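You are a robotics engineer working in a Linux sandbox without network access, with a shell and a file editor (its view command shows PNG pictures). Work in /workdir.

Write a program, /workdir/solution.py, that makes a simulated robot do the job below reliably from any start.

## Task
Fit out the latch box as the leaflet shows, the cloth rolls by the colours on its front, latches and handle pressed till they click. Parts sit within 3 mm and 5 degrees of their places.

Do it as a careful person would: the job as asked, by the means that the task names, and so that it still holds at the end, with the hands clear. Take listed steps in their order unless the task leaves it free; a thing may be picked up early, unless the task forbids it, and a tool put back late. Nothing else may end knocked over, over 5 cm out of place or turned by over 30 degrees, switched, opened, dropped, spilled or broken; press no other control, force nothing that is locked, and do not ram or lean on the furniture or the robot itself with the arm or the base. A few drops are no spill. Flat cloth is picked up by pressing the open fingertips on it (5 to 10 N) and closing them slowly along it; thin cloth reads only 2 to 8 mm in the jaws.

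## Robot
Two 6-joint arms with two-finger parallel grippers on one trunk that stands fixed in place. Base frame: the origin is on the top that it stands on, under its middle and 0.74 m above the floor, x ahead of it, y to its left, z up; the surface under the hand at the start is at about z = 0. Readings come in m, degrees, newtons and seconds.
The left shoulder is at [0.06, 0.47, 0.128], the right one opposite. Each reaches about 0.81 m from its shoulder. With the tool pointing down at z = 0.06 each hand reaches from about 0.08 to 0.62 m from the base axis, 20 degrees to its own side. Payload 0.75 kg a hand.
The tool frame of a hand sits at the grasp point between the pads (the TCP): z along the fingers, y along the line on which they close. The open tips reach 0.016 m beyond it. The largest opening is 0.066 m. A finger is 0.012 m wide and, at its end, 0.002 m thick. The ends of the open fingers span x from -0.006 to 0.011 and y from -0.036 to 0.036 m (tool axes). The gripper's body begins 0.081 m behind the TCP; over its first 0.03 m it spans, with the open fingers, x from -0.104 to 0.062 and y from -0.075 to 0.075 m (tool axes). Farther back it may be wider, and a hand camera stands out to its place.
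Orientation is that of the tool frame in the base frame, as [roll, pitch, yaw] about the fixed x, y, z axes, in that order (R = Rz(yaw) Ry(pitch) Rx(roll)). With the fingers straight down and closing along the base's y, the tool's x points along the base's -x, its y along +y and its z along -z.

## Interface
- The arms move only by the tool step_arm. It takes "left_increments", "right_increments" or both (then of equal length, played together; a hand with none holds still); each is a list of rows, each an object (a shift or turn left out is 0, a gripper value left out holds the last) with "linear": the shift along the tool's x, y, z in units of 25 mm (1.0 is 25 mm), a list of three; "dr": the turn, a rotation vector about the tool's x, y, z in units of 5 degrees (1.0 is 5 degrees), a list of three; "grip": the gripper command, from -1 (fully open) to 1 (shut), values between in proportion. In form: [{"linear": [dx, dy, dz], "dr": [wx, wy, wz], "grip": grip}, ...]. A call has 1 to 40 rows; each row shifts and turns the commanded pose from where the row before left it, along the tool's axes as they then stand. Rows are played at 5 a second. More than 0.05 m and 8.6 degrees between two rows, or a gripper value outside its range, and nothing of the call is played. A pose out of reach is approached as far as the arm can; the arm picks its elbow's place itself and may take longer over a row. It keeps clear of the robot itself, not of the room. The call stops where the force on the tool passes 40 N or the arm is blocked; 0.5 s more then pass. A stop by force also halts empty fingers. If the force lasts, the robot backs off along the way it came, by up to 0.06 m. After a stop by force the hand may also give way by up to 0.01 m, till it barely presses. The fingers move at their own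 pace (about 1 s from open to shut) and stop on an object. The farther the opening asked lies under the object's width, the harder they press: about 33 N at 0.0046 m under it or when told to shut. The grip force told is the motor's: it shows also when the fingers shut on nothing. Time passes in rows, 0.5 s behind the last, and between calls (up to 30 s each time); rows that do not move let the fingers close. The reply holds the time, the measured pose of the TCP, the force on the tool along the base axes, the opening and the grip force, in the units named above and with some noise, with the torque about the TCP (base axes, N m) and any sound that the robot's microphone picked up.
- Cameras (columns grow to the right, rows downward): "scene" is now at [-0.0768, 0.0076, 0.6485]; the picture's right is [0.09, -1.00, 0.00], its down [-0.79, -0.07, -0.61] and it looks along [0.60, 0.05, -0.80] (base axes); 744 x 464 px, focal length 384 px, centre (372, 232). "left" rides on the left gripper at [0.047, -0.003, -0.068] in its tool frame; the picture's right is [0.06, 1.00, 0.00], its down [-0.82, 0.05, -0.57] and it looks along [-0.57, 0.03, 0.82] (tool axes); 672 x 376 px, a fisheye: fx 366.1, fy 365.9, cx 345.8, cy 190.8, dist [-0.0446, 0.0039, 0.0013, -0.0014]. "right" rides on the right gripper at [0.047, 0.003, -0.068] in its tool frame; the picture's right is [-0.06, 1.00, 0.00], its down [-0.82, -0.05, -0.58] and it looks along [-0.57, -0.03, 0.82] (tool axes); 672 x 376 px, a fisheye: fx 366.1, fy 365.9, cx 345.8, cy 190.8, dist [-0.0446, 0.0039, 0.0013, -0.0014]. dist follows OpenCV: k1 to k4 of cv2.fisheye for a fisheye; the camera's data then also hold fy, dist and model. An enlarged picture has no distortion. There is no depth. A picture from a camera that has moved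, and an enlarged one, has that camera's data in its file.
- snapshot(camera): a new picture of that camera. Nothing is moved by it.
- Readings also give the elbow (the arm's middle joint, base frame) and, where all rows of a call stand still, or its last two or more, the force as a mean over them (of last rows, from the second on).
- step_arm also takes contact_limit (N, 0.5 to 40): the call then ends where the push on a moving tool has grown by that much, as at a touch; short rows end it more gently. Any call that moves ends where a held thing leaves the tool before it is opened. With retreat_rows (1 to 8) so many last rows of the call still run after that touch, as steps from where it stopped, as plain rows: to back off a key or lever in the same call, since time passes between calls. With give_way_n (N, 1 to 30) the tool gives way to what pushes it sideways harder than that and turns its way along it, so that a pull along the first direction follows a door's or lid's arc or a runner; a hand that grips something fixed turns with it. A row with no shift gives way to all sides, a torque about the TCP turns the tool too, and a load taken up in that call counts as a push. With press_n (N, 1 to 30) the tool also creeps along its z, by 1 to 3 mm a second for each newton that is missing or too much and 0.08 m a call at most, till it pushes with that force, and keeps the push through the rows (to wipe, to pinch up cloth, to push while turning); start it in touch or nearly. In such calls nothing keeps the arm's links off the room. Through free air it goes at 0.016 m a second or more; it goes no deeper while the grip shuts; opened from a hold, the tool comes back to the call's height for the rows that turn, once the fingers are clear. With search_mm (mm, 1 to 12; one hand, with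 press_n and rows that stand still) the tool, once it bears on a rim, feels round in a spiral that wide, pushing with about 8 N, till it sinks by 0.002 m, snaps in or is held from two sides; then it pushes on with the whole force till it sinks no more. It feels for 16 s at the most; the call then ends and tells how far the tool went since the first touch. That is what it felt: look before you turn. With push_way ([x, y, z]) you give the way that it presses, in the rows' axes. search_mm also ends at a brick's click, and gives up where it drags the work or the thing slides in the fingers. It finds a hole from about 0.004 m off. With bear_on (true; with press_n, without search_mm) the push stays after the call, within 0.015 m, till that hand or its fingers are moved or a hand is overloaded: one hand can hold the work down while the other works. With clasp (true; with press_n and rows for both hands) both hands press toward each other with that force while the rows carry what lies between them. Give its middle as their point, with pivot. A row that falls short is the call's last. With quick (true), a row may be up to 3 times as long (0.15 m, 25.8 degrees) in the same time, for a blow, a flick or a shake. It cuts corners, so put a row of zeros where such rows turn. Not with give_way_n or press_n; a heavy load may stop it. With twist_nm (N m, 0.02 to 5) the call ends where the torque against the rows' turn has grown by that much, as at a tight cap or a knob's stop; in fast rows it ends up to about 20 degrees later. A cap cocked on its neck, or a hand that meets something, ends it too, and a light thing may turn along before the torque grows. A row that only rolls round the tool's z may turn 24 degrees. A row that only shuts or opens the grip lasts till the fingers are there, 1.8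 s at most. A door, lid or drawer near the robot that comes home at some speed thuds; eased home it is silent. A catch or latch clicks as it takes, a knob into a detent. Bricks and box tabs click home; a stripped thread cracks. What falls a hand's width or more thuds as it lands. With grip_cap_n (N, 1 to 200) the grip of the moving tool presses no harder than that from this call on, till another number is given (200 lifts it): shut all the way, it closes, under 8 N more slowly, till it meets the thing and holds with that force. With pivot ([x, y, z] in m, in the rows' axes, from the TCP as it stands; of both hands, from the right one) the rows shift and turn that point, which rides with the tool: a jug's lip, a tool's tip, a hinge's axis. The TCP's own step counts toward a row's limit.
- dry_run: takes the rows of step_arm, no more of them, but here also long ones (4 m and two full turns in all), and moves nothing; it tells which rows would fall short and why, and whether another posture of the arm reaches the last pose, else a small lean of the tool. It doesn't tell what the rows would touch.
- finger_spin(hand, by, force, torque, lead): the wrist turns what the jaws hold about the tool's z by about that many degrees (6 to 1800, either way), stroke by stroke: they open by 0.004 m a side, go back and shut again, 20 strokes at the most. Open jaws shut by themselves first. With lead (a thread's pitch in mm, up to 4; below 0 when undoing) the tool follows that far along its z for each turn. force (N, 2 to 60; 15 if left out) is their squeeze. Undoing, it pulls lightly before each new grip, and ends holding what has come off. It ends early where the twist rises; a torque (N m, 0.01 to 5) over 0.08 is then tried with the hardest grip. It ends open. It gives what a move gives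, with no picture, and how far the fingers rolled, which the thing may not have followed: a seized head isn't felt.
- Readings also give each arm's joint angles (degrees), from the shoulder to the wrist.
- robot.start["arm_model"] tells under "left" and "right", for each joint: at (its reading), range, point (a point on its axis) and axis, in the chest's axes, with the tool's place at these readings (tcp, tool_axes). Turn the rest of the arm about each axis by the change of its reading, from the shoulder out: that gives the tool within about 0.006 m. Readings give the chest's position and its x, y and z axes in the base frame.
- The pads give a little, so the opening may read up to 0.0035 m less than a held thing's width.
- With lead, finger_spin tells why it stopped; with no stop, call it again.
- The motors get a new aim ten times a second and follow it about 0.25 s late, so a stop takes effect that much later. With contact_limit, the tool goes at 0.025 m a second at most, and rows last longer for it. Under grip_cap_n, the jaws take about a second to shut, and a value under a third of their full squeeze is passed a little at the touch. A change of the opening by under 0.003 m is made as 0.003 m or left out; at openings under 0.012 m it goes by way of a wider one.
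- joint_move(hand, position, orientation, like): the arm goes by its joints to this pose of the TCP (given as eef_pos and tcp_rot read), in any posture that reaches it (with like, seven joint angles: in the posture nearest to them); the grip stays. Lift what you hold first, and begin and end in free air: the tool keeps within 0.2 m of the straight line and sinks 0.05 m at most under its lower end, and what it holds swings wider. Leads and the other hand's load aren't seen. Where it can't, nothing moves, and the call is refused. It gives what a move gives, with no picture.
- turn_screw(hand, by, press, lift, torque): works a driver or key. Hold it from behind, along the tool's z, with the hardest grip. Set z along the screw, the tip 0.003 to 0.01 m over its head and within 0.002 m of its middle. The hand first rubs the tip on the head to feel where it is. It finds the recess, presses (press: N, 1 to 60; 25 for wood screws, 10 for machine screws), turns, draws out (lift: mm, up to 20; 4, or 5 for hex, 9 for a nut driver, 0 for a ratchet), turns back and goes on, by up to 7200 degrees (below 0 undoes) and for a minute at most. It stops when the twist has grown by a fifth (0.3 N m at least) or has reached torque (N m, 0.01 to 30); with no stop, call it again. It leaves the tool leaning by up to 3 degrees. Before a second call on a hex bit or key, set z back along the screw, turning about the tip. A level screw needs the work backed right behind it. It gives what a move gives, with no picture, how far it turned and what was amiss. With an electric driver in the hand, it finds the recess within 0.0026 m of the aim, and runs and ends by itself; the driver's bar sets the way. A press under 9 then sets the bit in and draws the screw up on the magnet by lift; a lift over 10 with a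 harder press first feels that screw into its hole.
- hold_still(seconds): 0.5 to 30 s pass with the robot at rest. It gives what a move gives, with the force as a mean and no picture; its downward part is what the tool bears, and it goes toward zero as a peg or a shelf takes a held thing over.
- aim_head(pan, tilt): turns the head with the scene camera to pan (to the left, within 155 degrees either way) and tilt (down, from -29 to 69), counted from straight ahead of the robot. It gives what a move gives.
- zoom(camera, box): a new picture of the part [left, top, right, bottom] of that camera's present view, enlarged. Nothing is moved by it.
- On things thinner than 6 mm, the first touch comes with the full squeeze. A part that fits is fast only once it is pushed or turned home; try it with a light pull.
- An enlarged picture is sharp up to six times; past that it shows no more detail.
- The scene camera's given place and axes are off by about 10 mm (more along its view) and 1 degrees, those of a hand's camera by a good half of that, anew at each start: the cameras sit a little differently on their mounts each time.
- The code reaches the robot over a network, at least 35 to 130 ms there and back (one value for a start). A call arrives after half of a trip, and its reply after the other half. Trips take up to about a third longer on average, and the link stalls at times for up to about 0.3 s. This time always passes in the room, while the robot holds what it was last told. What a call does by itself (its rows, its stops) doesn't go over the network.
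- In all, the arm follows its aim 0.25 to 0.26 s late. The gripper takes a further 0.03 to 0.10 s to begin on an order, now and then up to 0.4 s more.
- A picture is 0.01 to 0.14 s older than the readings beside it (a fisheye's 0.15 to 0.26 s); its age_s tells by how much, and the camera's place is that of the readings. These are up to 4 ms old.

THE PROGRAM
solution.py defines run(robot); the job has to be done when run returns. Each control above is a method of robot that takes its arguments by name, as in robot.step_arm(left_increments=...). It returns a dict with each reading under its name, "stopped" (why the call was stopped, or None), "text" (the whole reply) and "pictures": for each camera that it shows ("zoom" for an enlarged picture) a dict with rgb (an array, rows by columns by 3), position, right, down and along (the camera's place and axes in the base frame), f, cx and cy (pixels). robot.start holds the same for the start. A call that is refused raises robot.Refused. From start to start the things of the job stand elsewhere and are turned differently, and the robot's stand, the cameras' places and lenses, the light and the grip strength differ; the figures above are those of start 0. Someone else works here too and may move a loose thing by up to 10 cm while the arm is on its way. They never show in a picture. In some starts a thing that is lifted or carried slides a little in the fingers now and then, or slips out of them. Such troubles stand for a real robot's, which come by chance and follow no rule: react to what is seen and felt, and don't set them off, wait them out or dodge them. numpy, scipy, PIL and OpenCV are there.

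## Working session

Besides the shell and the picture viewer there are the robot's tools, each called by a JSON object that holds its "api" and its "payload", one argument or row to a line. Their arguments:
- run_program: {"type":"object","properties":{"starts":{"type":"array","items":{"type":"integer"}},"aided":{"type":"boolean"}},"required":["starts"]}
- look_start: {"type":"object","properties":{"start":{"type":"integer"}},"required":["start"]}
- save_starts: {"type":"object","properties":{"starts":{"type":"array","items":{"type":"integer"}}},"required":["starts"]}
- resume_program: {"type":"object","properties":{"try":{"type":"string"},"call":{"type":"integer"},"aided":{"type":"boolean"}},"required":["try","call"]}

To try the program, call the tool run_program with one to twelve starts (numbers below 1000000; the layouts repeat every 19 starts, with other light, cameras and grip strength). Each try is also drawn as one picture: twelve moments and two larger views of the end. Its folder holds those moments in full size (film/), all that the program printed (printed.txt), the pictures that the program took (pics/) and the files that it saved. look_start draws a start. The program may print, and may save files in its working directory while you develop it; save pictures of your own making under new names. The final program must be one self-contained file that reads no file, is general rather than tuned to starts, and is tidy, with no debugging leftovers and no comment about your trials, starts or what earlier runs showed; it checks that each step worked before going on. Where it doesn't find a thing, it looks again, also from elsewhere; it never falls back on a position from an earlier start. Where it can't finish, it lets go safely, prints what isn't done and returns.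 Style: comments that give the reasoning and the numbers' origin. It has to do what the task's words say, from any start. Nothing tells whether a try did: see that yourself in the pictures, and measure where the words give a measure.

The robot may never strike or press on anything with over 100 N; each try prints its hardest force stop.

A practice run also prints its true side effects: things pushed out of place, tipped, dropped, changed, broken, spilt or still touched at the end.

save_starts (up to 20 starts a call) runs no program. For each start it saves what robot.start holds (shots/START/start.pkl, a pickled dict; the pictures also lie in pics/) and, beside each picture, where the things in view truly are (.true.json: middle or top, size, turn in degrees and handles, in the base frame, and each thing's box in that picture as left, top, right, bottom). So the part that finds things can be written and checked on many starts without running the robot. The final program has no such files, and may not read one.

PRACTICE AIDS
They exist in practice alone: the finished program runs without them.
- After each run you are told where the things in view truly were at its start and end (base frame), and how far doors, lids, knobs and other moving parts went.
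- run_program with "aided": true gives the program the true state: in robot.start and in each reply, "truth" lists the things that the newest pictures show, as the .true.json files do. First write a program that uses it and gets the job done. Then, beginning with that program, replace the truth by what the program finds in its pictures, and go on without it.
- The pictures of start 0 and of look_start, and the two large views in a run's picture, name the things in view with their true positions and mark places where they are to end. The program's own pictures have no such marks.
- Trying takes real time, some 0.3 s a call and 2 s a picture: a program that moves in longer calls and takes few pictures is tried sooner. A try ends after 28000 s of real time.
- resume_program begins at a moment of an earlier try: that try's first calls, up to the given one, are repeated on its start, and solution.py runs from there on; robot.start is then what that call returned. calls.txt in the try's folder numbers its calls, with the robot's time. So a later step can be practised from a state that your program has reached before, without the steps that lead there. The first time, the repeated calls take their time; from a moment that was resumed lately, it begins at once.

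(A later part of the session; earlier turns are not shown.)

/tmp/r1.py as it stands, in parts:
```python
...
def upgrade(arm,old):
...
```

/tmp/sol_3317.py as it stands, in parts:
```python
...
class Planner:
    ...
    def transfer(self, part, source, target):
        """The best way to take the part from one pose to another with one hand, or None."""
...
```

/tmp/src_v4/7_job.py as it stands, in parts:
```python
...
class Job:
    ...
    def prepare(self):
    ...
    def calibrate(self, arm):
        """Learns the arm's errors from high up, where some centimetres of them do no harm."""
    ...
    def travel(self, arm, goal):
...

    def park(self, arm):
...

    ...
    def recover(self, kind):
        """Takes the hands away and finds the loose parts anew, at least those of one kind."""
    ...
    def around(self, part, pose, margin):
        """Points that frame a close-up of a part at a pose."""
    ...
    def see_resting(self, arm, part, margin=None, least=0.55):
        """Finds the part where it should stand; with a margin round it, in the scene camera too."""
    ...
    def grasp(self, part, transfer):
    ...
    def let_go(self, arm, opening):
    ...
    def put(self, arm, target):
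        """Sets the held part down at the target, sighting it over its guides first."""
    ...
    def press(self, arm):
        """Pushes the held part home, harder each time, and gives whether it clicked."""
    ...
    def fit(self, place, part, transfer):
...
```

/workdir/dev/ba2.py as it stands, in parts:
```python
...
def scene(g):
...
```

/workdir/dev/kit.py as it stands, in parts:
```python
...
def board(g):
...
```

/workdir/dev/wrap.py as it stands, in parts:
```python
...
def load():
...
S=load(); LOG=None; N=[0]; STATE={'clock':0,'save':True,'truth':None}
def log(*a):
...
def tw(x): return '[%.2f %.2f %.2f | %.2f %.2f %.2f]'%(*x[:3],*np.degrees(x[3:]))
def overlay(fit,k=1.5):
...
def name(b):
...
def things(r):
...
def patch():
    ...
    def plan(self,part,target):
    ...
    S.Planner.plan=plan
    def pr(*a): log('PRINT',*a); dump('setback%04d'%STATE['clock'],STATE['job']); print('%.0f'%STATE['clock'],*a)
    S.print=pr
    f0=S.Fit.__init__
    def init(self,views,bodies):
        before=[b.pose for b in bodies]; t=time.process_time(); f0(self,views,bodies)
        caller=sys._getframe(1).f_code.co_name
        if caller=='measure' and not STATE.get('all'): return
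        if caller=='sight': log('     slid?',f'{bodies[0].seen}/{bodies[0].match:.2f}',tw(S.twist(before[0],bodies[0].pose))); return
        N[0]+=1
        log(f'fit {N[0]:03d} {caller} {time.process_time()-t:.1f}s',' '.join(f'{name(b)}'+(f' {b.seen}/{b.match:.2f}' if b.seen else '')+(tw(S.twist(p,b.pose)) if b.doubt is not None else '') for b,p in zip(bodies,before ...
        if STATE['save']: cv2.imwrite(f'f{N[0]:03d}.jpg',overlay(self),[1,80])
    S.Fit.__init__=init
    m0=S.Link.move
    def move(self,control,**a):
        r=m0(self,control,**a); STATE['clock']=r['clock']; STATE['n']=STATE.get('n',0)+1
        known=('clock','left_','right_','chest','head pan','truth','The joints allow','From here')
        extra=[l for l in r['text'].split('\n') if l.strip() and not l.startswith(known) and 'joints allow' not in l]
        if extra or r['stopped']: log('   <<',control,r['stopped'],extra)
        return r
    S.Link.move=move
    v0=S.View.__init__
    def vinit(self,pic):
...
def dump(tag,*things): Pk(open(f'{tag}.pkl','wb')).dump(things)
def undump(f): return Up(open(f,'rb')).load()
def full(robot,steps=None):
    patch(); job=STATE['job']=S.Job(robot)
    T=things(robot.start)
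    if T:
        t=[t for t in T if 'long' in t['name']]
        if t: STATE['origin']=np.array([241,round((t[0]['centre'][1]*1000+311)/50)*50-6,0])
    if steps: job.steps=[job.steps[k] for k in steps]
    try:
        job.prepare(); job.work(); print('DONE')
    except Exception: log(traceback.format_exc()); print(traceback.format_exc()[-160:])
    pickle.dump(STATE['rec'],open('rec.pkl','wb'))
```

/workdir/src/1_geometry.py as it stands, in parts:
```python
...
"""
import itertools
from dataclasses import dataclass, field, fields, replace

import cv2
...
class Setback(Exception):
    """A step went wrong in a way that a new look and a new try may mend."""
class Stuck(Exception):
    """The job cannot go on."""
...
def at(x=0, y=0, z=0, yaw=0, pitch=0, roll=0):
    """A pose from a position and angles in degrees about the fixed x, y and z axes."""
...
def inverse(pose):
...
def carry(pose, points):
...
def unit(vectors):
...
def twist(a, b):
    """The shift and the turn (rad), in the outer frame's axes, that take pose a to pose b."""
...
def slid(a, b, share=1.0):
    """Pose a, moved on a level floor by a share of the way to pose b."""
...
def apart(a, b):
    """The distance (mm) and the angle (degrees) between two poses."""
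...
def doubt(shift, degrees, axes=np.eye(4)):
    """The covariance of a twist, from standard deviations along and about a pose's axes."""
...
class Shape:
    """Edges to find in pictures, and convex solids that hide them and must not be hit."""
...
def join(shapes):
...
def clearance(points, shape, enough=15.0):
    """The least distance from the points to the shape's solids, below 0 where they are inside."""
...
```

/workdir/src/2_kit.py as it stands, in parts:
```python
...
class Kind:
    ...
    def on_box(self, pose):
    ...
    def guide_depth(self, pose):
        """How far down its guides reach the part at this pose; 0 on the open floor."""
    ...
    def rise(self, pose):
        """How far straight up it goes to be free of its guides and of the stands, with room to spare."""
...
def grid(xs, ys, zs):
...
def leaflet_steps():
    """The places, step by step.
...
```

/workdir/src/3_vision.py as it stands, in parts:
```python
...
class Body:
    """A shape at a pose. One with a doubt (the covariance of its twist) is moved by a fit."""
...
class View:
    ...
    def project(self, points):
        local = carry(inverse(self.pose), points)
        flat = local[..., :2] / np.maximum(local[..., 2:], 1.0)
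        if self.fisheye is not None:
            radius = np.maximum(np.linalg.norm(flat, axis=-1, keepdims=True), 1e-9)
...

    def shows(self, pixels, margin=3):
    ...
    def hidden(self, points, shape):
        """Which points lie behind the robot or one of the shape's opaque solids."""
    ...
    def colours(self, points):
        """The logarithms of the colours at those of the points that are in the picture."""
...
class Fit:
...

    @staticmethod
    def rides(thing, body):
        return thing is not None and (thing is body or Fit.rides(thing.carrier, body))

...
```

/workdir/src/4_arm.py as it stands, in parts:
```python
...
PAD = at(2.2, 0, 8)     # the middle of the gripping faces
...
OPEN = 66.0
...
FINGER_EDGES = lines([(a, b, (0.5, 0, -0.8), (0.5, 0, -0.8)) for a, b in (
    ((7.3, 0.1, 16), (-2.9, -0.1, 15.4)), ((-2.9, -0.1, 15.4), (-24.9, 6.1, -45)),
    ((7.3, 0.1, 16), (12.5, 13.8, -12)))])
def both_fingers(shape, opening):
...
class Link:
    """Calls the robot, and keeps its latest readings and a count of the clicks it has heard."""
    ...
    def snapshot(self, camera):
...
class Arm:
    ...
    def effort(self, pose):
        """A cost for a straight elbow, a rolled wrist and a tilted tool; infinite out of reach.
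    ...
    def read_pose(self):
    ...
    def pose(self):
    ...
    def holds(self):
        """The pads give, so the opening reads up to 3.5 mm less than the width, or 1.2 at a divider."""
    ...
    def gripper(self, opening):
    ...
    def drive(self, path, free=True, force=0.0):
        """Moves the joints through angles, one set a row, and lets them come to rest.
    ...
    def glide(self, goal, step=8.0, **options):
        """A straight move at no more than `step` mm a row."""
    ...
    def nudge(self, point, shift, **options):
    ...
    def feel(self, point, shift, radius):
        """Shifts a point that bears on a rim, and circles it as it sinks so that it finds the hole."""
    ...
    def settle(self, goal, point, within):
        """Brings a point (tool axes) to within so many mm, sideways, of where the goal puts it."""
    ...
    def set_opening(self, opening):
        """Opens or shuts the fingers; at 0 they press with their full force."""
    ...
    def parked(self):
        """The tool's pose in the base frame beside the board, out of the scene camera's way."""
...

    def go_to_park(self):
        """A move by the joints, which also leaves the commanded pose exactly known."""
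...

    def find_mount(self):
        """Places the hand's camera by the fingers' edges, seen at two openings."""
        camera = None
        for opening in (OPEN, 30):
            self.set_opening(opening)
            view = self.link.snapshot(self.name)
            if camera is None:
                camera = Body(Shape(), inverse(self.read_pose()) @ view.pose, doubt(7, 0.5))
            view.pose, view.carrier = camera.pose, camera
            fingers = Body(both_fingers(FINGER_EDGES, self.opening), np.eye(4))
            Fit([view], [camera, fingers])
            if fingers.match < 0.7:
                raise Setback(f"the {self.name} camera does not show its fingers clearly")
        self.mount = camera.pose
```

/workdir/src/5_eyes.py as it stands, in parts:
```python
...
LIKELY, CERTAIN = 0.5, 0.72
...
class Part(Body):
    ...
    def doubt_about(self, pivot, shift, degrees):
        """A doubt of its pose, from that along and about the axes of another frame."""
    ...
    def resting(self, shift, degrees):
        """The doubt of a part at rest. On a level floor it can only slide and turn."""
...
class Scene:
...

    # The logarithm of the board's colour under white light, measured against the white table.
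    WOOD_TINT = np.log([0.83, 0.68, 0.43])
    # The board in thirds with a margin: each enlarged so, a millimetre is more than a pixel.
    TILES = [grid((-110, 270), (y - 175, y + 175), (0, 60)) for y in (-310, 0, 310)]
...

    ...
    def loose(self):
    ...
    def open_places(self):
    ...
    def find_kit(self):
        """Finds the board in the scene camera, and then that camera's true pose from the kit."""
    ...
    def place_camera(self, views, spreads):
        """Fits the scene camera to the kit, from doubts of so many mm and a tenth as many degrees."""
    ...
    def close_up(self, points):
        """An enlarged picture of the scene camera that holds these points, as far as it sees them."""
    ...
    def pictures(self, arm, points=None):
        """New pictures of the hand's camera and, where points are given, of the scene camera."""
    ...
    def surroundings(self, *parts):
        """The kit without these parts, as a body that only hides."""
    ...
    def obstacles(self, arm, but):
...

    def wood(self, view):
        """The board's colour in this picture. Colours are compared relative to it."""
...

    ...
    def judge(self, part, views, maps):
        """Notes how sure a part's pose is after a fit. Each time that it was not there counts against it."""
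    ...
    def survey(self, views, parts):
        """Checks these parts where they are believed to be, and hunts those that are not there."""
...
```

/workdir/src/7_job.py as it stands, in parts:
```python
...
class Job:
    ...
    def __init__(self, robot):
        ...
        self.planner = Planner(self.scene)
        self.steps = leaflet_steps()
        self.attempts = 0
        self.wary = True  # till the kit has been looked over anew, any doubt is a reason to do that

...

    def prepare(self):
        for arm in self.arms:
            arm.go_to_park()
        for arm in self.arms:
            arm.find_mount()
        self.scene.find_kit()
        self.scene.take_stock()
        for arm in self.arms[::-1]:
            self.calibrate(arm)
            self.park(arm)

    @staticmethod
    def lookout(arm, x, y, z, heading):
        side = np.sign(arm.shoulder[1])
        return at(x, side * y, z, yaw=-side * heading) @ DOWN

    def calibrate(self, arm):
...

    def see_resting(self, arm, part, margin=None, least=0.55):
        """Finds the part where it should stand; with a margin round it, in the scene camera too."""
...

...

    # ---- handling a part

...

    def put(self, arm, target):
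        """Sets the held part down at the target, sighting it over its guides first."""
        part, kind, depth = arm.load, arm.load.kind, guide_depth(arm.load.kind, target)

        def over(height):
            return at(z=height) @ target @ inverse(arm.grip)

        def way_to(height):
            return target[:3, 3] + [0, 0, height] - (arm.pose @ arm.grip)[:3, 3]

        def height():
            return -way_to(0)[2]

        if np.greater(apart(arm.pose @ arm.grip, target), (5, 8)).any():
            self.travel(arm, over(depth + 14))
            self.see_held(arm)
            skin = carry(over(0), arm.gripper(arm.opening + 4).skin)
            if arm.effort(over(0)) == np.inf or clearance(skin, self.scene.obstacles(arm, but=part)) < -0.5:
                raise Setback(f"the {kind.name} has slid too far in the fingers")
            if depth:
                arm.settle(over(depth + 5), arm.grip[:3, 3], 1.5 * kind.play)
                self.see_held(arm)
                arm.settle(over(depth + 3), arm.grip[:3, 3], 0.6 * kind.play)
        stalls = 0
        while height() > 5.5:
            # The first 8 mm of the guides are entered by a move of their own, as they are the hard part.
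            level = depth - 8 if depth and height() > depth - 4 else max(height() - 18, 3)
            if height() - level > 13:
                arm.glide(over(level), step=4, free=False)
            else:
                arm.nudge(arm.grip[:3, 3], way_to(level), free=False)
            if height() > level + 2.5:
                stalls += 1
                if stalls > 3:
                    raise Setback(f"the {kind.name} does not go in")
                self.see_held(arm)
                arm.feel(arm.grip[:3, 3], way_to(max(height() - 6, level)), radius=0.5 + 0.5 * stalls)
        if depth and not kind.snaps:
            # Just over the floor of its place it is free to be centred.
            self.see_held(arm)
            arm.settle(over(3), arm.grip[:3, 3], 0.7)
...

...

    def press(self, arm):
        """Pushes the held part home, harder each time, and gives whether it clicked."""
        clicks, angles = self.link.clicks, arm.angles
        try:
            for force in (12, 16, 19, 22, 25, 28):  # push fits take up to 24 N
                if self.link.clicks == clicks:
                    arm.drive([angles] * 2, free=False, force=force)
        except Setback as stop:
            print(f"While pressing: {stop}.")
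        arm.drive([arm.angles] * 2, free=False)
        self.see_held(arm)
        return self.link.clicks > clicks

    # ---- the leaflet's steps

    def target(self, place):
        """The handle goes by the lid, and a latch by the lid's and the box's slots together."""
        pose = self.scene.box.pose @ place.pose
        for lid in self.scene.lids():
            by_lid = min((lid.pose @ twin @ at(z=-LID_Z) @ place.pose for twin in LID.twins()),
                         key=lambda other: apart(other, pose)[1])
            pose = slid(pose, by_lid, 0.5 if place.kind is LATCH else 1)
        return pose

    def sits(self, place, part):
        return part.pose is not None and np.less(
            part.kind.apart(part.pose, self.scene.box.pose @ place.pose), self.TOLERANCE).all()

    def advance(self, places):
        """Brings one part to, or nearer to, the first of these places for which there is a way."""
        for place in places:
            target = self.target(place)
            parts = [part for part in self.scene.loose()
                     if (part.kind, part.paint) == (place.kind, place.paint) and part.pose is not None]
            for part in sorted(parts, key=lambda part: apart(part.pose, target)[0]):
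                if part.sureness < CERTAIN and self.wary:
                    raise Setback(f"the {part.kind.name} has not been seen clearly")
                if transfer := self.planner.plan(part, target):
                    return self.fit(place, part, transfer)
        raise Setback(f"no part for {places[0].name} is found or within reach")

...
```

```bash
cd /workdir; python3 - <<'E'
f='src/5_eyes.py'
s=open(f).read()
def sub(a,b):
    global s
    assert s.count(a)==1,(a[:70],s.count(a)); s=s.replace(a,b)
def between(a,b,new):
    global s
    i=s.index(a); j=s.index(b,i) if b else len(s); s=s[:i]+new+s[j:]
between("    # The logarithm of the board's colour","    # The board in thirds",'''    # Colours are logarithms, measured against the white table: the board's, and the latches' and handle's.
    WOOD_COLOUR, DARK_COLOUR = np.array([-0.2, -0.32, -0.54]), np.array([-1.25, -1.15, -1.0])
''')
between('    def wood(self, view):','    @staticmethod\n    def painted','''    def white(self, view):
        """The table's colour in this picture, whose exposure is its own; the board tells it too."""
        points = self.FLOOR[::11]
        points = points[(points[:, 0] < 250) & (np.abs(points[:, :2]) > [65, 160]).any(1)]
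        points = points[view.shows(view.project(points))]
        points = points[~view.hidden(points, self.surroundings().shape)]
        if len(points) < 20:
            return np.log(np.percentile(view.image, 80, (0, 1)) + 5)
        return np.median(view.colours(points) - self.WOOD_COLOUR * (points[:, 2:] > 0), 0)

    def read_front(self, view):
        """Reads the five colours on the box's front, in the order of COLUMNS."""
        patches = [np.median(view.colours(grid([-HALF_WIDTH], np.arange(y - 12, y + 13, 3), (48, 51, 54))), 0)
                   for y in COLUMNS]
        self.paints = np.array([*(patches - self.white(view)), self.WOOD_COLOUR, np.zeros(3)])

    def paint_map(self, view):
        """Each pixel's nearest paint by hue and saturation; grey is light or dark."""
        colour = np.log(cv2.GaussianBlur(view.image, (0, 0), 1) + 5) - self.white(view).astype(np.float32)
        tints = (self.paints - self.paints.mean(1, keepdims=True)).astype(np.float32)
        paint = ((tints ** 2).sum(1) - 2 * colour @ tints.T).argmin(2)
        grey = (paint == LIGHT) | (np.ptp(colour - self.DARK_COLOUR, axis=2) < 0.35)
        paint[grey & (colour.mean(2) < 0.65 * self.DARK_COLOUR.mean())] = DARK
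        return paint

''')
open(f,'w').write(s)
f='src/3_vision.py'; s=open(f).read()
sub('''        flat = local[..., :2] / np.maximum(local[..., 2:], 1.0)
''','''        flat = local[..., :2] / np.maximum(local[..., 2:], 1.0)
''')
E
cat > /tmp/r5.py <<'E'
import sys; sys.path.insert(0,'/workdir/dev')
from wrap import *
exec(open('/tmp/r1.py').read().split('out=[]')[0].split('from wrap import *')[1])
def fix(sc):
    sc.steps=S.leaflet_steps()
    for p in sc.parts: p.misses=[]
    for a in sc.arms: upgrade(a,a.errors)
for s in (23,25,31,33):
    job,views,parts=undump(sorted(glob.glob(f'/workdir/runs/019_start{s}/survey*.pkl'))[0]); sc=job.scene; fix(sc)
    t=time.time(); p0=sc.whole.pose; sc.read_front(views[1]); sc.place_camera(views,(2,8,20)); print(s,tw(S.twist(p0,sc.whole.pose)),'board %.2f box %.2f'%(sc.board.match,sc.box.match),'%.1fs'%(time.time()-t))
    sc.survey(views,parts); print('  ',np.array([p.sureness for p in parts]),'%.1fs'%(time.time()-t))
    p0=sc.whole.pose; sc.place_camera(views,(2,6)); print('  ',tw(S.twist(p0,sc.whole.pose)),'board %.2f box %.2f'%(sc.board.match,sc.box.match))
    paints=sc.paints
    for f in sorted(glob.glob(f'/workdir/runs/019_start{s}/sights/*.pkl'))[150:]:
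        sc,arm,views,part,doubts,meta=undump(f); fix(sc); sc.paints=paints
        if part.paint!=S.DARK or 'grasp' not in meta['by']: continue
        sc.sight(arm,views,part,doubts); r=[]
        for v in views: sc.judge(part,[v],[sc.paint_map(v)]); r.append(part.sureness)
        print(s,f[-7:-4],part.kind.name,part.pose[:3,3].round(),part.seen,'%.2f'%part.agreement,np.array(r),[np.median(v.colours(S.carry(part.pose,part.kind.spots))-sc.white(v),0) for v in views[:1]][0])
E
python3 /tmp/r5.py 2>&1 | tail -62
```

```text
23 [-0.02 -0.04 -0.03 | 0.00 -0.00 0.00] board 0.89 box 0.91 1.9s
   [0.95 0.97 0.98 1.   1.   0.9  0.93 0.98 0.93 0.95 0.96 0.95 0.95 0.95 0.91 1.   0.93 0.67 0.97] 13.2s
   [-0.01 0.07 0.03 | -0.01 -0.00 0.00] board 0.91 box 0.91
23 172 latch [ -19. -388.   13.] 122 0.82 [0.82] [-1.22 -1.2  -1.09]
23 178 latch [  60. -400.   11.] 100 0.94 [0.94 0.94] [-1.18 -1.13 -1.08]
23 179 latch [  60. -400.   11.] 88 0.93 [0.93] [-1.2  -1.17 -1.05]
23 183 latch [-144.  118.    8.] 160 0.91 [0.91 0.91] [-0.97 -0.93 -0.87]
23 184 latch [-144.  118.    8.] 143 0.89 [0.89] [-0.94 -0.89 -0.81]
23 194 latch [ -2. 143.  72.] 112 0.64 [0.64 0.64] [-1.42 -1.41 -1.33]
23 217 latch [-50. 300.  25.] 207 0.00 [0. 0.] [-0.18 -0.27 -0.43]
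23 222 latch [   5. -122.   52.] 64 0.60 [0. 0.] [-0.47 -0.43 -0.47]
23 227 latch [   8. -123.   56.] 58 0.66 [0. 0.] [-0.52 -0.5  -0.55]
23 248 latch [  9. 132.  43.] 71 0.46 [0.   0.17] [-0.63 -0.68 -0.87]
23 269 latch [  9. 136.  46.] 71 0.63 [0.  0.6] [-0.7  -0.89 -1.14]
23 274 latch [   1. -133.   40.] 70 0.45 [0. 0.] [-0.8  -0.98 -1.29]
23 279 latch [   1. -132.   41.] 69 0.43 [0. 0.] [-0.85 -1.01 -1.28]
23 284 latch [  -2. -129.   41.] 53 0.30 [0. 0.] [-1.39 -1.36 -1.24]
25 [19.90 -1.51 10.88 | 0.10 1.85 0.03] board 0.89 box 0.94 1.5s
   [0.93 0.84 0.99 0.94 0.97 0.97 0.94 0.9  0.92 0.98 0.93 0.98 0.94 0.96 0.99 1.   0.93 1.   0.81] 9.4s
   [0.15 -0.05 0.13 | 0.00 0.01 0.00] board 0.91 box 0.94
31 [-0.02 0.03 -0.01 | -0.00 -0.00 0.00] board 0.84 box 0.91 1.3s
   [0.95 0.93 0.98 0.93 0.94 0.95 0.95 0.92 0.92 0.96 0.99 0.98 0.94 0.96 0.89 1.   0.93 1.   0.88] 7.4s
   [-0.01 -0.03 -0.00 | 0.00 -0.00 0.00] board 0.87 box 0.90
31 208 latch [  58. -367.   10.] 134 0.88 [0.88 0.88] [-1.43 -1.4  -1.26]
31 209 latch [  58. -367.   10.] 123 0.77 [0.77] [-1.61 -1.61 -1.57]
31 215 latch [ -20. -400.   11.] 102 0.88 [0.88 0.88] [-1.13 -1.07 -0.98]
31 218 latch [ -20. -400.   11.] 101 0.93 [0.93 0.93] [-1.04 -1.02 -0.95]
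31 221 latch [ -20. -400.   11.] 100 0.91 [0.91 0.91] [-1.07 -1.03 -0.96]
31 224 latch [ -20. -400.   11.] 101 0.90 [0.9 0.9] [-1.06 -1.04 -0.95]
31 227 latch [ -20. -400.   11.] 111 0.91 [0.91 0.91] [-1.08 -1.03 -0.95]
31 228 latch [ -20. -400.   11.] 89 0.92 [0.92] [-1.14 -1.11 -1.01]
31 242 latch [   5. -134.   42.] 59 0.53 [0. 0.] [-0.77 -0.92 -1.26]
31 261 latch [  7. 129.  47.] 59 0.77 [0. 0.] [-0.53 -0.56 -0.55]
31 262 latch [  5. 127.  42.] 40 0.55 [0.] [-0.26 -0.2  -0.07]
31 265 latch [-149.  116.    8.] 153 0.79 [0.79 0.79] [-1.03 -0.96 -0.88]
31 266 latch [-148.  117.    8.] 120 0.82 [0.82] [-0.95 -0.9  -0.77]
31 271 latch [ -2. 144.  72.] 105 0.56 [0.56 0.56] [-1.57 -1.57 -1.51]
31 276 latch [   6. -130.   55.] 70 0.47 [0.34 0.  ] [-0.37 -0.36 -0.41]
31 277 latch [   5. -146.   29.] 92 0.71 [0.] [-0.75 -0.91 -1.25]
33 [-0.01 0.01 0.02 | 0.00 -0.00 -0.00] board 0.88 box 0.90 1.5s
   [0.92 0.77 0.99 0.99 0.99 0.89 0.97 0.84 0.9  0.95 0.96 0.96 0.96 0.94 0.99 1.   0.94 1.   1.  ] 17.1s
   [-0.01 -0.05 0.03 | 0.00 0.00 0.00] board 0.90 box 0.91
33 177 latch [ -20. -400.   11.] 118 0.94 [0.94 0.94] [-1.25 -1.2  -1.13]
33 178 latch [ -20. -400.   11.] 96 0.84 [0.84] [-1.59 -1.63 -1.62]
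33 185 latch [  60. -400.   11.] 116 0.79 [0.63 0.79] [-1.9  -2.   -1.98]
33 188 latch [  60. -400.   11.] 108 0.76 [0.6  0.76] [-1.9  -1.99 -2.05]
33 189 latch [  60. -399.   11.] 97 0.78 [0.12] [-2.01 -2.16 -2.25]
33 195 latch [-144. -178.    8.] 153 0.72 [0.72 0.72] [-1.3  -1.28 -1.24]
33 196 latch [-144. -181.    8.] 99 0.83 [0.83] [-1.92 -1.88 -1.86]
33 201 latch [ -2. 145.  71.] 106 0.66 [0.66 0.66] [-1.62 -1.55 -1.5 ]
33 202 latch [ -2. 144.  71.] 87 0.85 [0.85] [-1.67 -1.68 -1.66]
33 206 handle [ 108. -290.   10.] 178 0.94 [0.94 0.94] [-1.44 -1.4  -1.25]
33 207 handle [ 108. -290.   10.] 115 0.94 [0.94] [-1.6  -1.52 -1.43]
```

```bash
cd /workdir; python3 - <<'E'
f='src/5_eyes.py'
s=open(f).read()
def sub(a,b):
    global s
    assert s.count(a)==1,(a[:70],s.count(a)); s=s.replace(a,b)
def between(a,b,new):
    global s
    i=s.index(a); j=s.index(b,i) if b else len(s); s=s[:i]+new+s[j:]
sub('''        paint[grey & (colour.mean(2) < 0.65 * self.DARK_COLOUR.mean())] = DARK
''','''        # What is much darker still has no hue but that of the light that the board throws on it.
        paint[colour.mean(2) < np.where(grey, 0.65, 1.6) * self.DARK_COLOUR.mean()] = DARK
''')
open(f,'w').write(s)

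f='src/4_arm.py'; s=open(f).read()
between('    def go_to_park(self):','    def find_mount(','''    def go_to_park(self, shift=(0, 0, 0)):
        """A move by the joints, which also leaves the commanded pose exactly known."""
        self.command = at(*shift) @ self.parked()
        angles = Rotation.from_matrix(self.command[:3, :3]).as_euler("xyz", degrees=True)
        self.link.move("joint_move", hand=self.name, position=(self.command[:3, 3] / 1000).tolist(),
                       orientation=angles.tolist())

''')
between('    def find_mount(',None,'''    def find_mount(self):
        """Places the hand's camera by the fingers' edges at two openings. Gives whether it saw them."""
        camera = None
        for opening in (OPEN, 30):
            self.set_opening(opening)
            view = self.link.snapshot(self.name)
            if camera is None:
                camera = Body(Shape(), inverse(self.read_pose()) @ view.pose, doubt(7, 0.5))
            view.pose, view.carrier = camera.pose, camera
            if Fit([view], [camera, Body(both_fingers(FINGER_EDGES, self.opening), at())]).match < 0.7:
                return False
        self.mount = camera.pose
        return True


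''')
open(f,'w').write(s)

f='src/7_job.py'; s=open(f).read()
sub("        self.steps = leaflet_steps()\n","")
between('    def prepare(self):','    @staticmethod\n    def lookout','''    def prepare(self):
        for arm in self.arms:
            # The fingers' edges need a light background, which other spots may offer.
            for shift in ((0, 0, 0), (45, 0, 0), (-30, 0, 30), (0, 0, 50)):
                arm.go_to_park(shift)
                if arm.find_mount():
                    break
            else:
                raise Stuck(f"the {arm.name} hand's camera does not show its fingers")
        self.scene.find_kit()
        self.scene.take_stock()
        for arm in self.arms[::-1]:
            self.calibrate(arm)
            self.park(arm)

''')
between('    def see_resting(','    # ---- handling a part','''    def see_resting(self, arm, part, margin=None, least=0.5):
        """Finds the part where it should stand; with a margin round it, in the scene camera too."""
        views = self.scene.pictures(arm, margin and self.around(part, part.pose, margin))
        self.scene.sight(arm, views, part, [part.resting(0.6, 0.5), part.resting(2, 2), part.resting(5, 6)])
        part.sureness = min(part.agreement, 1)
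        if part.paint == DARK:  # shadows can pass for such a part's outline, but not for its paint
            self.scene.judge(part, views[:1], [self.scene.paint_map(views[0])])
        if part.sureness < least:
            if part.sureness < 0.4:
                part.misses.append(part.pose)
            raise Setback(f"the {part.kind.name} is not seen where it was")

    def see_held(self, arm):
        """Finds the part in the fingers: where it was, or where a slide explains the pictures better."""
        part = arm.load
        if not arm.holds():
            raise Setback(f"the {part.kind.name} has slipped out of the fingers")
        part.pose = arm.pose @ arm.grip
        views = self.scene.pictures(arm, self.around(part, part.pose, 30))
        # Between the pads it can slide two ways, and turn about the line on which they close.
        doubts = [part.doubt_about(arm.pose @ PAD, (shift, 0.35, shift), (lean, spin, lean))
                  for shift, spin, lean in ((0.6, 0.6, 0.5), (3, 4, 1), (8, 15, 1))]
        self.scene.sight(arm, views, part, doubts)
        if part.agreement < 0.45:
            raise Setback(f"the {part.kind.name} is not seen in the fingers")
        arm.grip = inverse(arm.pose) @ part.pose

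    def show_face(self, arm, pose):
        """Turns a held plate to the scene camera near a pose: edge-on, a turn in its own plane hardly shows."""
        pivot = at(*pose[:3, 3])
        sight = unit(pose[:2, 3] - self.scene.whole.pose[:2, 3])
        turned = [pivot @ at(yaw=yaw) @ inverse(pivot) @ pose for yaw in range(-60, 61, 15)]
        best = min(turned, key=lambda pose: arm.effort(pose @ inverse(arm.grip)) - 8 * abs(pose[:2, 1] @ sight))
        self.travel(arm, best @ inverse(arm.grip))
        self.see_held(arm)

''')
between('    def put(self','    def press(self','''    def put(self, arm, target):
        """Sets the held part down at the target, sighting it over its guides first."""
        part, kind, depth = arm.load, arm.load.kind, arm.load.kind.guide_depth(target)

        def over(height):
            return at(z=height) @ target @ inverse(arm.grip)

        def way_to(height):
            return target[:3, 3] + [0, 0, height] - (arm.pose @ arm.grip)[:3, 3]

        def height():
            return -way_to(0)[2]

        if np.greater(apart(arm.pose @ arm.grip, target), (5, 8)).any():
            if kind is SHORT and kind.on_box(target):
                self.show_face(arm, at(z=depth + 28) @ target)
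            self.travel(arm, over(depth + 14))
            self.see_held(arm)
            skin = carry(over(0), arm.gripper(arm.opening + 4).skin)
            if arm.effort(over(0)) == np.inf or clearance(skin, self.scene.obstacles(arm, but=part)) < -0.5:
                raise Setback(f"the {kind.name} has slid too far in the fingers")
            if depth:
                arm.settle(over(depth + 5), arm.grip[:3, 3], 1.5 * kind.play)
                self.see_held(arm)
                arm.settle(over(depth + 3), arm.grip[:3, 3], 0.6 * kind.play)
        stalls = 0
        while height() > 5.5:
            if depth and height() > depth - 4:
                # The first 8 mm of the guides are the hard part, and get the finest kind of move.
                level = depth - 8
                arm.nudge(arm.grip[:3, 3], way_to(level), free=False)
            else:
                level = max(height() - 18, 3)
                arm.glide(over(level), step=4, free=False)
            if height() > level + 2.5:
                stalls += 1
                if stalls > 3:
                    raise Setback(f"the {kind.name} does not go in")
                self.see_held(arm)
                arm.feel(arm.grip[:3, 3], way_to(max(height() - 6, level)), radius=0.5 + 0.5 * stalls)
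        if depth and not kind.snaps:
            # Just over the floor of its place it is free to be centred.
            self.see_held(arm)
            arm.settle(over(3), arm.grip[:3, 3], 0.7)
        arm.nudge(arm.grip[:3, 3], way_to(0), free=False, force=2)
        self.see_held(arm)
        if depth and np.greater(kind.apart(part.pose, target), np.add(self.TOLERANCE, 1.5 * kind.snaps)).any():
            raise Setback(f"the {kind.name} does not sit right")

    def persist(self, arm, target, tries=3):
        """Puts the held part at the target, drawing it back out and trying again if need be."""
        for left in range(tries)[::-1]:
            try:
                return self.put(arm, target)
            except Setback as setback:
                if not arm.holds():
                    raise
                sunk = target[2, 3] + arm.load.kind.rise(target) - (arm.pose @ arm.grip)[2, 3]
                if sunk > 0:
                    arm.glide(at(z=sunk) @ arm.pose, step=4, free=False)
                if not left:
                    raise
                print(f"Trying again: {setback}.")

    def release(self, arm, target):
        """Lets go of the part at the target, and sees that it stays there."""
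        part = arm.load
        self.let_go(arm, min(arm.width + 10, OPEN))
        part.askew = False
        if not (part.kind.snaps and part.kind.on_box(target)):
            part.pose = slid(target, part.pose)  # it has settled on the floor of its place
        self.see_resting(arm, part, 30)

    def put_aside(self, arm):
        """Frees a hand whose part has fallen or will not go where it should."""
        if arm.holds():
            haven = self.planner.aside(arm)
            self.persist(arm, haven)
            self.release(arm, haven)
        else:
            arm.load.pose, arm.load = None, None

''')
between('    def press(self',None,'''    def press(self, arm):
        """Pushes the held part home, harder each time till it clicks."""
        clicks, angles = self.link.clicks, arm.angles
        try:
            for force in (12, 16, 19, 22, 25, 28):  # push fits take up to 24 N
                if self.link.clicks == clicks:
                    arm.drive([angles] * 2, free=False, force=force)
        except Setback as stop:
            print(f"While pressing: {stop}.")
        arm.drive([arm.angles] * 2, free=False)

    # ---- the leaflet's steps

    def sits(self, place, part):
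        if part.pose is None or part.sureness < LIKELY or part.clicked != part.kind.snaps:
            return False
        return np.less(part.kind.apart(part.pose, self.scene.box.pose @ place.pose), self.TOLERANCE).all()

    def parts_for(self, place):
        return [part for part in self.scene.loose()
                if (part.kind, part.paint) == (place.kind, place.paint) and part.pose is not None]

    def tick_off(self, places):
        """Notes each of these places in which its part is seen to sit, and gives whether there is one."""
        for place in places:
            place.part = next((part for part in self.parts_for(place) if self.sits(place, part)), None)
            if place.part:
                place.part.fitted, self.attempts, self.wary = True, 0, True
        return any(place.part for place in places)

    def advance(self, places):
        """Brings one part to, or nearer to, the first of these places for which there is a way."""
        for place in places:
            target = self.scene.target(place)
            for part in sorted(self.parts_for(place), key=lambda part: apart(part.pose, target)[0]):
                if part.sureness < CERTAIN and self.wary:
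                    raise Setback(f"the {part.kind.name} has not been seen clearly")
                if not part.clicked and (transfer := self.planner.plan(part, target)):
                    return self.move(part, transfer, kind_of_home=part.kind.apart(transfer.target, target)[0] < 5)
        raise Setback(f"no part for {places[0].name} is found or within reach")

    def move(self, part, transfer, kind_of_home):
        arm, kind = transfer.hold.arm, part.kind
        regrip = np.less(apart(transfer.source, transfer.target), (5, 8)).all()
        self.grasp(part, transfer)
        if not regrip:
            arm.glide(at(z=kind.rise(part.pose)) @ arm.pose)
        clicks = self.link.clicks
        self.persist(arm, transfer.target)
        # A leaning or stretched arm pushes badly; then the part is taken again with a better hold.
        if kind.snaps and kind_of_home and self.link.clicks == clicks and (regrip or arm.effort(arm.pose) < 1.8):
            self.press(arm)
        part.clicked = kind.snaps and self.link.clicks > clicks
        part.pose = arm.pose @ arm.grip
        self.release(arm, transfer.target)

    def inspect(self, kinds):
        """Looks at the fitted parts of these kinds with the hands away, and opens each place that is amiss."""
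        for arm in self.arms:
            self.park(arm)
        places = [place for step in self.scene.steps for place in step if place.kind in kinds]
        view = self.scene.close_up(grid((-60, 60), (-165, 165), (10, 165)))
        self.scene.survey([view], [place.part for place in places])
        for place in places:
            if not self.sits(place, place.part):
                place.part.fitted, place.part = False, None
        if not all(place.part for place in places):
            raise Setback("a part that was fitted is no longer seen in its place")

    def work(self):
        upset = False
        while True:
            places = next(filter(None, self.scene.open_places()), None)
            try:
                if upset and places:
                    self.recover(places[0].kind)
                upset = False
                if not places:
                    return self.inspect([LID, LATCH, HANDLE])
                if self.tick_off(places):
                    continue
                if places[0].kind is LID and self.wary:
                    self.inspect([ROLL])
                self.advance(places)
            except Setback as setback:
                print(f"Setback: {setback}.")
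                upset = True
            self.attempts += 1
            if self.attempts > self.PATIENCE:
                raise Stuck("too many tries have failed")

    def withdraw(self):
        """Puts down what a hand still holds, as well as that goes, and takes the hands away."""
        for arm in self.arms:
            with suppress(Setback, Stuck):
                if arm.load:
                    self.put_aside(arm)
            with suppress(Setback):
                if arm.load:
                    self.let_go(arm, min(arm.width + 10, OPEN))
                if self.scene.parts:
                    self.park(arm)


def run(robot):
    job = Job(robot)
    try:
        job.prepare()
        job.work()
    except (Setback, Stuck) as trouble:
        print(f"Giving up: {trouble}.")
        job.withdraw()
    missing = [place.name for step in job.scene.open_places() for place in step]
    print(f"Not done: {', '.join(missing)}." if missing else "The box is fitted out.")
'''.replace('kind_of_home','home'))
open(f,'w').write(s)
f='src/1_geometry.py'; s=open(f).read()
sub("import itertools\n","import itertools\nfrom contextlib import suppress\n")
open(f,'w').write(s)

f='dev/wrap.py'; s=open(f).read()
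between("    f0=S.Fit.__init__","    m0=S.Link.move",'''    f0=S.Fit.__init__
    def report(fit,caller,before,t,tag=''):
        bodies=fit.bodies; N[0]+=1
        log(f'fit {N[0]:03d} {caller}{tag} {time.process_time()-t:.1f}s',' '.join(f'{name(b)}'+(f' {b.seen}/{b.match:.2f}' if b.seen else '')+(tw(S.twist(p,b.pose)) if b.doubt is not None else '') for b,p in zip(bodies,before) if b.doubt is not None or b.seen and (name(b)=='board' or b.match<0.6)))
        if STATE['save']: cv2.imwrite(f'f{N[0]:03d}.jpg',overlay(fit),[1,80])
    def init(self,views,bodies):
        before=[b.pose for b in bodies]; t=time.process_time(); f0(self,views,bodies)
        caller=sys._getframe(1).f_code.co_name
        if caller=='best_fit': STATE['fits'].append(self); return
        if caller=='measure' and not STATE.get('all'): return
        if caller=='sight': log('     slid?',f'{bodies[0].seen}/{bodies[0].match:.2f}',tw(S.twist(before[0],bodies[0].pose))); return
        report(self,caller,before,t)
    S.Fit.__init__=init
    b0=S.best_fit
    def best_fit(views,bodies,*a,**k):
        STATE['fits']=[]; before=[b.pose for b in bodies]; t=time.process_time(); w=b0(views,bodies,*a,**k)
        report(STATE['fits'][w],sys._getframe(1).f_code.co_name,before,t,' W%d '%w+'/'.join('%.2f'%f.match for f in STATE['fits'])); return w
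    S.best_fit=best_fit
''')
between("def full(",None,'''def full(robot,steps=None):
    patch(); j0=S.Job.__init__
    def jinit(self,robot):
        j0(self,robot); STATE['job']=self
        if steps: self.scene.steps=[self.scene.steps[k] for k in steps]
    S.Job.__init__=jinit
    T=things(robot.start)
    if T:
        t=[t for t in T if 'long' in t['name']]
        if t: STATE['origin']=np.array([241,round((t[0]['centre'][1]*1000+311)/50)*50-6,0])
    try: S.run(robot)
    except Exception: log(traceback.format_exc()); print(traceback.format_exc()[-160:])
    pickle.dump(STATE['rec'],open('rec.pkl','wb'))
''')
sub("print('%.0f'%STATE['clock'],*a)","print('%.0f'%STATE['clock'],str(a[0])[:90])")
open(f,'w').write(s)
E
cat src/[0-9]_*.py > /tmp/all.py; python3 -m pyflakes /tmp/all.py 2>&1 | head; python3 -c "
import sys; sys.path.insert(0,'dev'); from wrap import *; print('ok')"; rm -rf runs/00[2-9]_* runs/01[0-5]_*
```

```text
python3.13: No module named pyflakes
ok
```

```bash
cd /workdir; python3 - <<'E'
f='src/7_job.py'; s=open(f).read()
i=s.index('    def sits('); j=s.index('    def parts_for(')
s=s[:i]+'''    def sits(self, place, part):
        if part.pose is None or part.sureness < LIKELY:
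            return False
        off = part.kind.apart(part.pose, self.scene.box.pose @ place.pose)
        # The catch of a part that has clicked sets its place more finely than the cameras can tell.
        return part.clicked and off[0] < 5 if part.kind.snaps else np.less(off, self.TOLERANCE).all()

'''+s[j:]
open(f,'w').write(s)
E
```

```text
(no output)
```

{"api": "run_program", "payload": {
  "starts": [42,52,45,48],
  "aided": true
}}

```text
start 42: the program ran to its end; ended at 1768 s after 911 calls; force stops 0; side effects: none; picture: runs/020_start42/film.png
truly, at the start (base frame, m): long divider middle [0.456, -0.211, 0.041], turned -90.0 degrees; short divider middle [0.241, -0.111, 0.041], turned -90.0 degrees; short divider middle [0.241, -0.156, 0.041], turned -90.0 degrees; short divider middle [0.241, -0.201, 0.041], turned -90.0 degrees; short divider middle [0.241, -0.246, 0.041], turned -90.0 degrees; blue cloth roll middle [0.29, 0.319, 0.054], turned -90.0 degrees; blue cloth roll middle [0.213, 0.489, 0.054], turned -90.0 degrees; pink cloth roll middle [0.444, 0.489, 0.054], turned -90.0 degrees; pink cloth roll middle [0.367, 0.489, 0.054], turned -90.0 degrees; green cloth roll middle [0.213, 0.319, 0.054], turned -90.0 degrees; green cloth roll middle [0.419, 0.434, 0.054], turned -143.0 degrees; yellow cloth roll middle [0.338, 0.438, 0.054], turned 53.0 degrees; yellow cloth roll middle [0.29, 0.489, 0.054], turned -90.0 degrees; purple cloth roll middle [0.444, 0.319, 0.054], turned -90.0 degrees; purple cloth roll middle [0.367, 0.319, 0.054], turned -90.0 degrees; clear lid middle [0.416, 0.094, 0.035], turned -90.0 degrees
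truly, at the end (base frame, m): long divider middle [0.241, 0.095, 0.045], turned -90.0 degrees; short divider middle [0.241, 0.172, 0.045], turned -90.0 degrees; short divider middle [0.241, 0.12, 0.045], turned -90.0 degrees; short divider middle [0.241, 0.069, 0.045], turned -90.0 degrees; short divider middle [0.241, 0.018, 0.045], turned -90.0 degrees; blue cloth roll middle [0.267, 0.198, 0.058], turned -121.0 degrees; blue cloth roll middle [0.215, 0.196, 0.058], turned -150.0 degrees; pink cloth roll middle [0.217, 0.145, 0.058], turned -135.0 degrees; pink cloth roll middle [0.266, 0.146, 0.058], turned -150.0 degrees; green cloth roll middle [0.267, 0.095, 0.058], turned -105.0 degrees; green cloth roll middle [0.214, 0.095, 0.058], turned 157.0 degrees; yellow cloth roll middle [0.266, 0.045, 0.058], turned 8.0 degrees; yellow cloth roll middle [0.215, 0.044, 0.058], turned -149.0 degrees; purple cloth roll middle [0.216, -0.007, 0.058], turned -121.0 degrees; purple cloth roll middle [0.267, -0.007, 0.058], turned -104.0 degrees; clear lid middle [0.241, 0.095, 0.099], turned -90.0 degrees
1313 Setback: a part that was fitted is no longer seen in its place.
1767 The box is fitted out.

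start 52: the program ran to its end; ended at 1636 s after 837 calls; force stops 0; side effects: none; picture: runs/020_start52/film.png
truly, at the start (base frame, m): long divider middle [0.456, -0.311, 0.041], turned -90.0 degrees; short divider middle [0.241, -0.211, 0.041], turned -90.0 degrees; short divider middle [0.241, -0.256, 0.041], turned -90.0 degrees; short divider middle [0.241, -0.301, 0.041], turned -90.0 degrees; short divider middle [0.241, -0.346, 0.041], turned -90.0 degrees; blue cloth roll middle [0.29, 0.219, 0.054], turned -90.0 degrees; blue cloth roll middle [0.213, 0.389, 0.054], turned -90.0 degrees; pink cloth roll middle [0.444, 0.389, 0.054], turned -90.0 degrees; pink cloth roll middle [0.367, 0.389, 0.054], turned -90.0 degrees; green cloth roll middle [0.213, 0.219, 0.054], turned -90.0 degrees; green cloth roll middle [0.444, 0.304, 0.054], turned -90.0 degrees; yellow cloth roll middle [0.367, 0.304, 0.054], turned -90.0 degrees; yellow cloth roll middle [0.29, 0.389, 0.054], turned -90.0 degrees; purple cloth roll middle [0.444, 0.219, 0.054], turned -90.0 degrees; purple cloth roll middle [0.367, 0.219, 0.054], turned -90.0 degrees; clear lid middle [0.366, 0.027, 0.035], turned 89.0 degrees
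truly, at the end (base frame, m): long divider middle [0.241, -0.005, 0.045], turned -90.0 degrees; short divider middle [0.242, 0.071, 0.045], turned -90.0 degrees; short divider middle [0.241, 0.021, 0.045], turned -90.0 degrees; short divider middle [0.242, -0.031, 0.045], turned -90.0 degrees; short divider middle [0.241, -0.082, 0.045], turned -90.0 degrees; blue cloth roll middle [0.267, 0.097, 0.058], turned -105.0 degrees; blue cloth roll middle [0.215, 0.097, 0.058], turned -105.0 degrees; pink cloth roll middle [0.216, 0.046, 0.058], turned -120.0 degrees; pink cloth roll middle [0.267, 0.046, 0.058], turned -135.0 degrees; green cloth roll middle [0.267, -0.005, 0.058], turned -76.0 degrees; green cloth roll middle [0.215, -0.005, 0.058], turned -105.0 degrees; yellow cloth roll middle [0.268, -0.057, 0.058], turned -105.0 degrees; yellow cloth roll middle [0.215, -0.056, 0.058], turned -120.0 degrees; purple cloth roll middle [0.215, -0.107, 0.058], turned -105.0 degrees; purple cloth roll middle [0.266, -0.107, 0.058], turned -120.0 degrees; clear lid middle [0.242, -0.005, 0.099], turned 90.0 degrees
1636 The box is fitted out.

start 45: the program ran to its end; ended at 3523 s after 1252 calls; force stops 0; side effects: none; picture: runs/020_start45/film.png
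truly, at the start (base frame, m): long divider middle [0.456, -0.311, 0.041], turned -90.0 degrees; short divider middle [0.241, -0.211, 0.041], turned -90.0 degrees; short divider middle [0.241, -0.256, 0.041], turned -90.0 degrees; short divider middle [0.241, -0.301, 0.041], turned -90.0 degrees; short divider middle [0.241, -0.346, 0.041], turned -90.0 degrees; blue cloth roll middle [0.275, 0.221, 0.054], turned 79.0 degrees; blue cloth roll middle [0.191, 0.418, 0.054], turned -82.0 degrees; pink cloth roll middle [0.444, 0.389, 0.054], turned -90.0 degrees; pink cloth roll middle [0.367, 0.389, 0.054], turned -90.0 degrees; green cloth roll middle [0.213, 0.219, 0.054], turned -90.0 degrees; green cloth roll middle [0.444, 0.304, 0.054], turned -90.0 degrees; yellow cloth roll middle [0.367, 0.304, 0.054], turned -90.0 degrees; yellow cloth roll middle [0.29, 0.389, 0.054], turned -90.0 degrees; purple cloth roll middle [0.444, 0.219, 0.054], turned -90.0 degrees; purple cloth roll middle [0.367, 0.219, 0.054], turned -90.0 degrees; clear lid middle [0.416, -0.006, 0.035], turned -90.0 degrees
truly, at the end (base frame, m): long divider middle [0.241, -0.005, 0.045], turned -90.0 degrees; short divider middle [0.24, 0.071, 0.045], turned -90.0 degrees; short divider middle [0.24, 0.02, 0.045], turned -90.0 degrees; short divider middle [0.241, -0.031, 0.045], turned -90.0 degrees; short divider middle [0.241, -0.082, 0.045], turned -90.0 degrees; blue cloth roll middle [0.266, 0.097, 0.058], turned 64.0 degrees; blue cloth roll middle [0.214, 0.096, 0.058], turned -96.0 degrees; pink cloth roll middle [0.214, 0.047, 0.058], turned 150.0 degrees; pink cloth roll middle [0.267, 0.045, 0.058], turned -120.0 degrees; green cloth roll middle [0.267, -0.004, 0.058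], turned -75.0 degrees; green cloth roll middle [0.214, -0.004, 0.058], turned -105.0 degrees; yellow cloth roll middle [0.266, -0.056, 0.058], turned -104.0 degrees; yellow cloth roll middle [0.215, -0.056, 0.058], turned -104.0 degrees; purple cloth roll middle [0.215, -0.106, 0.058], turned -105.0 degrees; purple cloth roll middle [0.267, -0.108, 0.058], turned -120.0 degrees; clear lid middle [0.241, -0.005, 0.099], turned -90.0 degrees
1087 Setback: the lid is not seen where it was.
1518 Setback: a pose was out of reach.
1704 Setback: no part for the handle is found or within reach.
1787 Setback: no part for the handle is found or within reach.
1970 Setback: no part for the handle is found or within reach.
2050 Setback: no part for the handle is found or within reach.
2228 Setback: no part for the handle is found or within reach.
2434 Setback: the handle is not seen where it was.
2602 Setback: no part for the handle is found or within reach.
2784 Setback: no part for the handle is found or within reach.
2968 Setback: no part for the handle is found or within reach.
3149 Setback: no part for the handle is found or within reach.
3331 Setback: no part for the handle is found or within reach.
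3509 Setback: no part for the handle is found or within reach.
3509 Giving up: too many tries have failed.
3523 Not done: the handle.

start 48: the program ran to its end; ended at 1762 s after 862 calls; force stops 2, the hardest at 40 N; side effects: none; picture: runs/020_start48/film.png
truly, at the start (base frame, m): long divider middle [0.456, -0.361, 0.041], turned -90.0 degrees; short divider middle [0.241, -0.261, 0.041], turned -90.0 degrees; short divider middle [0.241, -0.306, 0.041], turned -90.0 degrees; short divider middle [0.241, -0.351, 0.041], turned -90.0 degrees; short divider middle [0.241, -0.396, 0.041], turned -90.0 degrees; blue cloth roll middle [0.29, 0.169, 0.054], turned -90.0 degrees; blue cloth roll middle [0.213, 0.339, 0.054], turned -90.0 degrees; pink cloth roll middle [0.444, 0.339, 0.054], turned -90.0 degrees; pink cloth roll middle [0.367, 0.339, 0.054], turned -90.0 degrees; green cloth roll middle [0.213, 0.169, 0.054], turned -90.0 degrees; green cloth roll middle [0.444, 0.254, 0.054], turned -90.0 degrees; yellow cloth roll middle [0.338, 0.288, 0.054], turned -117.0 degrees; yellow cloth roll middle [0.29, 0.339, 0.054], turned -90.0 degrees; purple cloth roll middle [0.444, 0.169, 0.054], turned -90.0 degrees; purple cloth roll middle [0.367, 0.169, 0.054], turned -90.0 degrees; clear lid middle [0.416, -0.056, 0.035], turned -90.0 degrees
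truly, at the end (base frame, m): long divider middle [0.24, -0.056, 0.045], turned -90.0 degrees; short divider middle [0.24, 0.02, 0.045], turned -90.0 degrees; short divider middle [0.241, -0.031, 0.045], turned -90.0 degrees; short divider middle [0.24, -0.081, 0.045], turned -90.0 degrees; short divider middle [0.241, -0.133, 0.045], turned -90.0 degrees; blue cloth roll middle [0.265, 0.045, 0.058], turned -105.0 degrees; blue cloth roll middle [0.214, 0.044, 0.058], turned -90.0 degrees; pink cloth roll middle [0.214, -0.003, 0.058], turned -124.0 degrees; pink cloth roll middle [0.266, -0.006, 0.058], turned -105.0 degrees; green cloth roll middle [0.266, -0.055, 0.058], turned -75.0 degrees; green cloth roll middle [0.213, -0.054, 0.058], turned -104.0 degrees; yellow cloth roll middle [0.267, -0.106, 0.058], turned -175.0 degrees; yellow cloth roll middle [0.214, -0.107, 0.058], turned -105.0 degrees; purple cloth roll middle [0.215, -0.158, 0.058], turned -179.0 degrees; purple cloth roll middle [0.267, -0.157, 0.058], turned -165.0 degrees; clear lid middle [0.24, -0.061, 0.103], turned -90.0 degrees
1225 Trying again: the latch does not sit right.
1225 Trying again: no clear way was found for the hand.
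1225 Setback: no clear way was found for the hand.
1234 Trying again: stopped in row 5 (right hand): the force on the tool passed its limit at 40 
1272 Trying again: stopped in row 6 (right hand): the force on the tool passed its limit at 40 
1344 Setback: a pose was out of reach.
1382 Setback: a pose was out of reach.
1419 Setback: a pose was out of reach.
1457 Setback: a pose was out of reach.
1495 Setback: a pose was out of reach.
1531 Setback: a pose was out of reach.
1566 Setback: a pose was out of reach.
1604 Setback: a pose was out of reach.
1644 Setback: a pose was out of reach.
1681 Setback: a pose was out of reach.
1717 Setback: a pose was out of reach.
1756 Setback: a pose was out of reach.
1756 Giving up: too many tries have failed.
1762 Not done: the left latch, the right latch, the handle.
```

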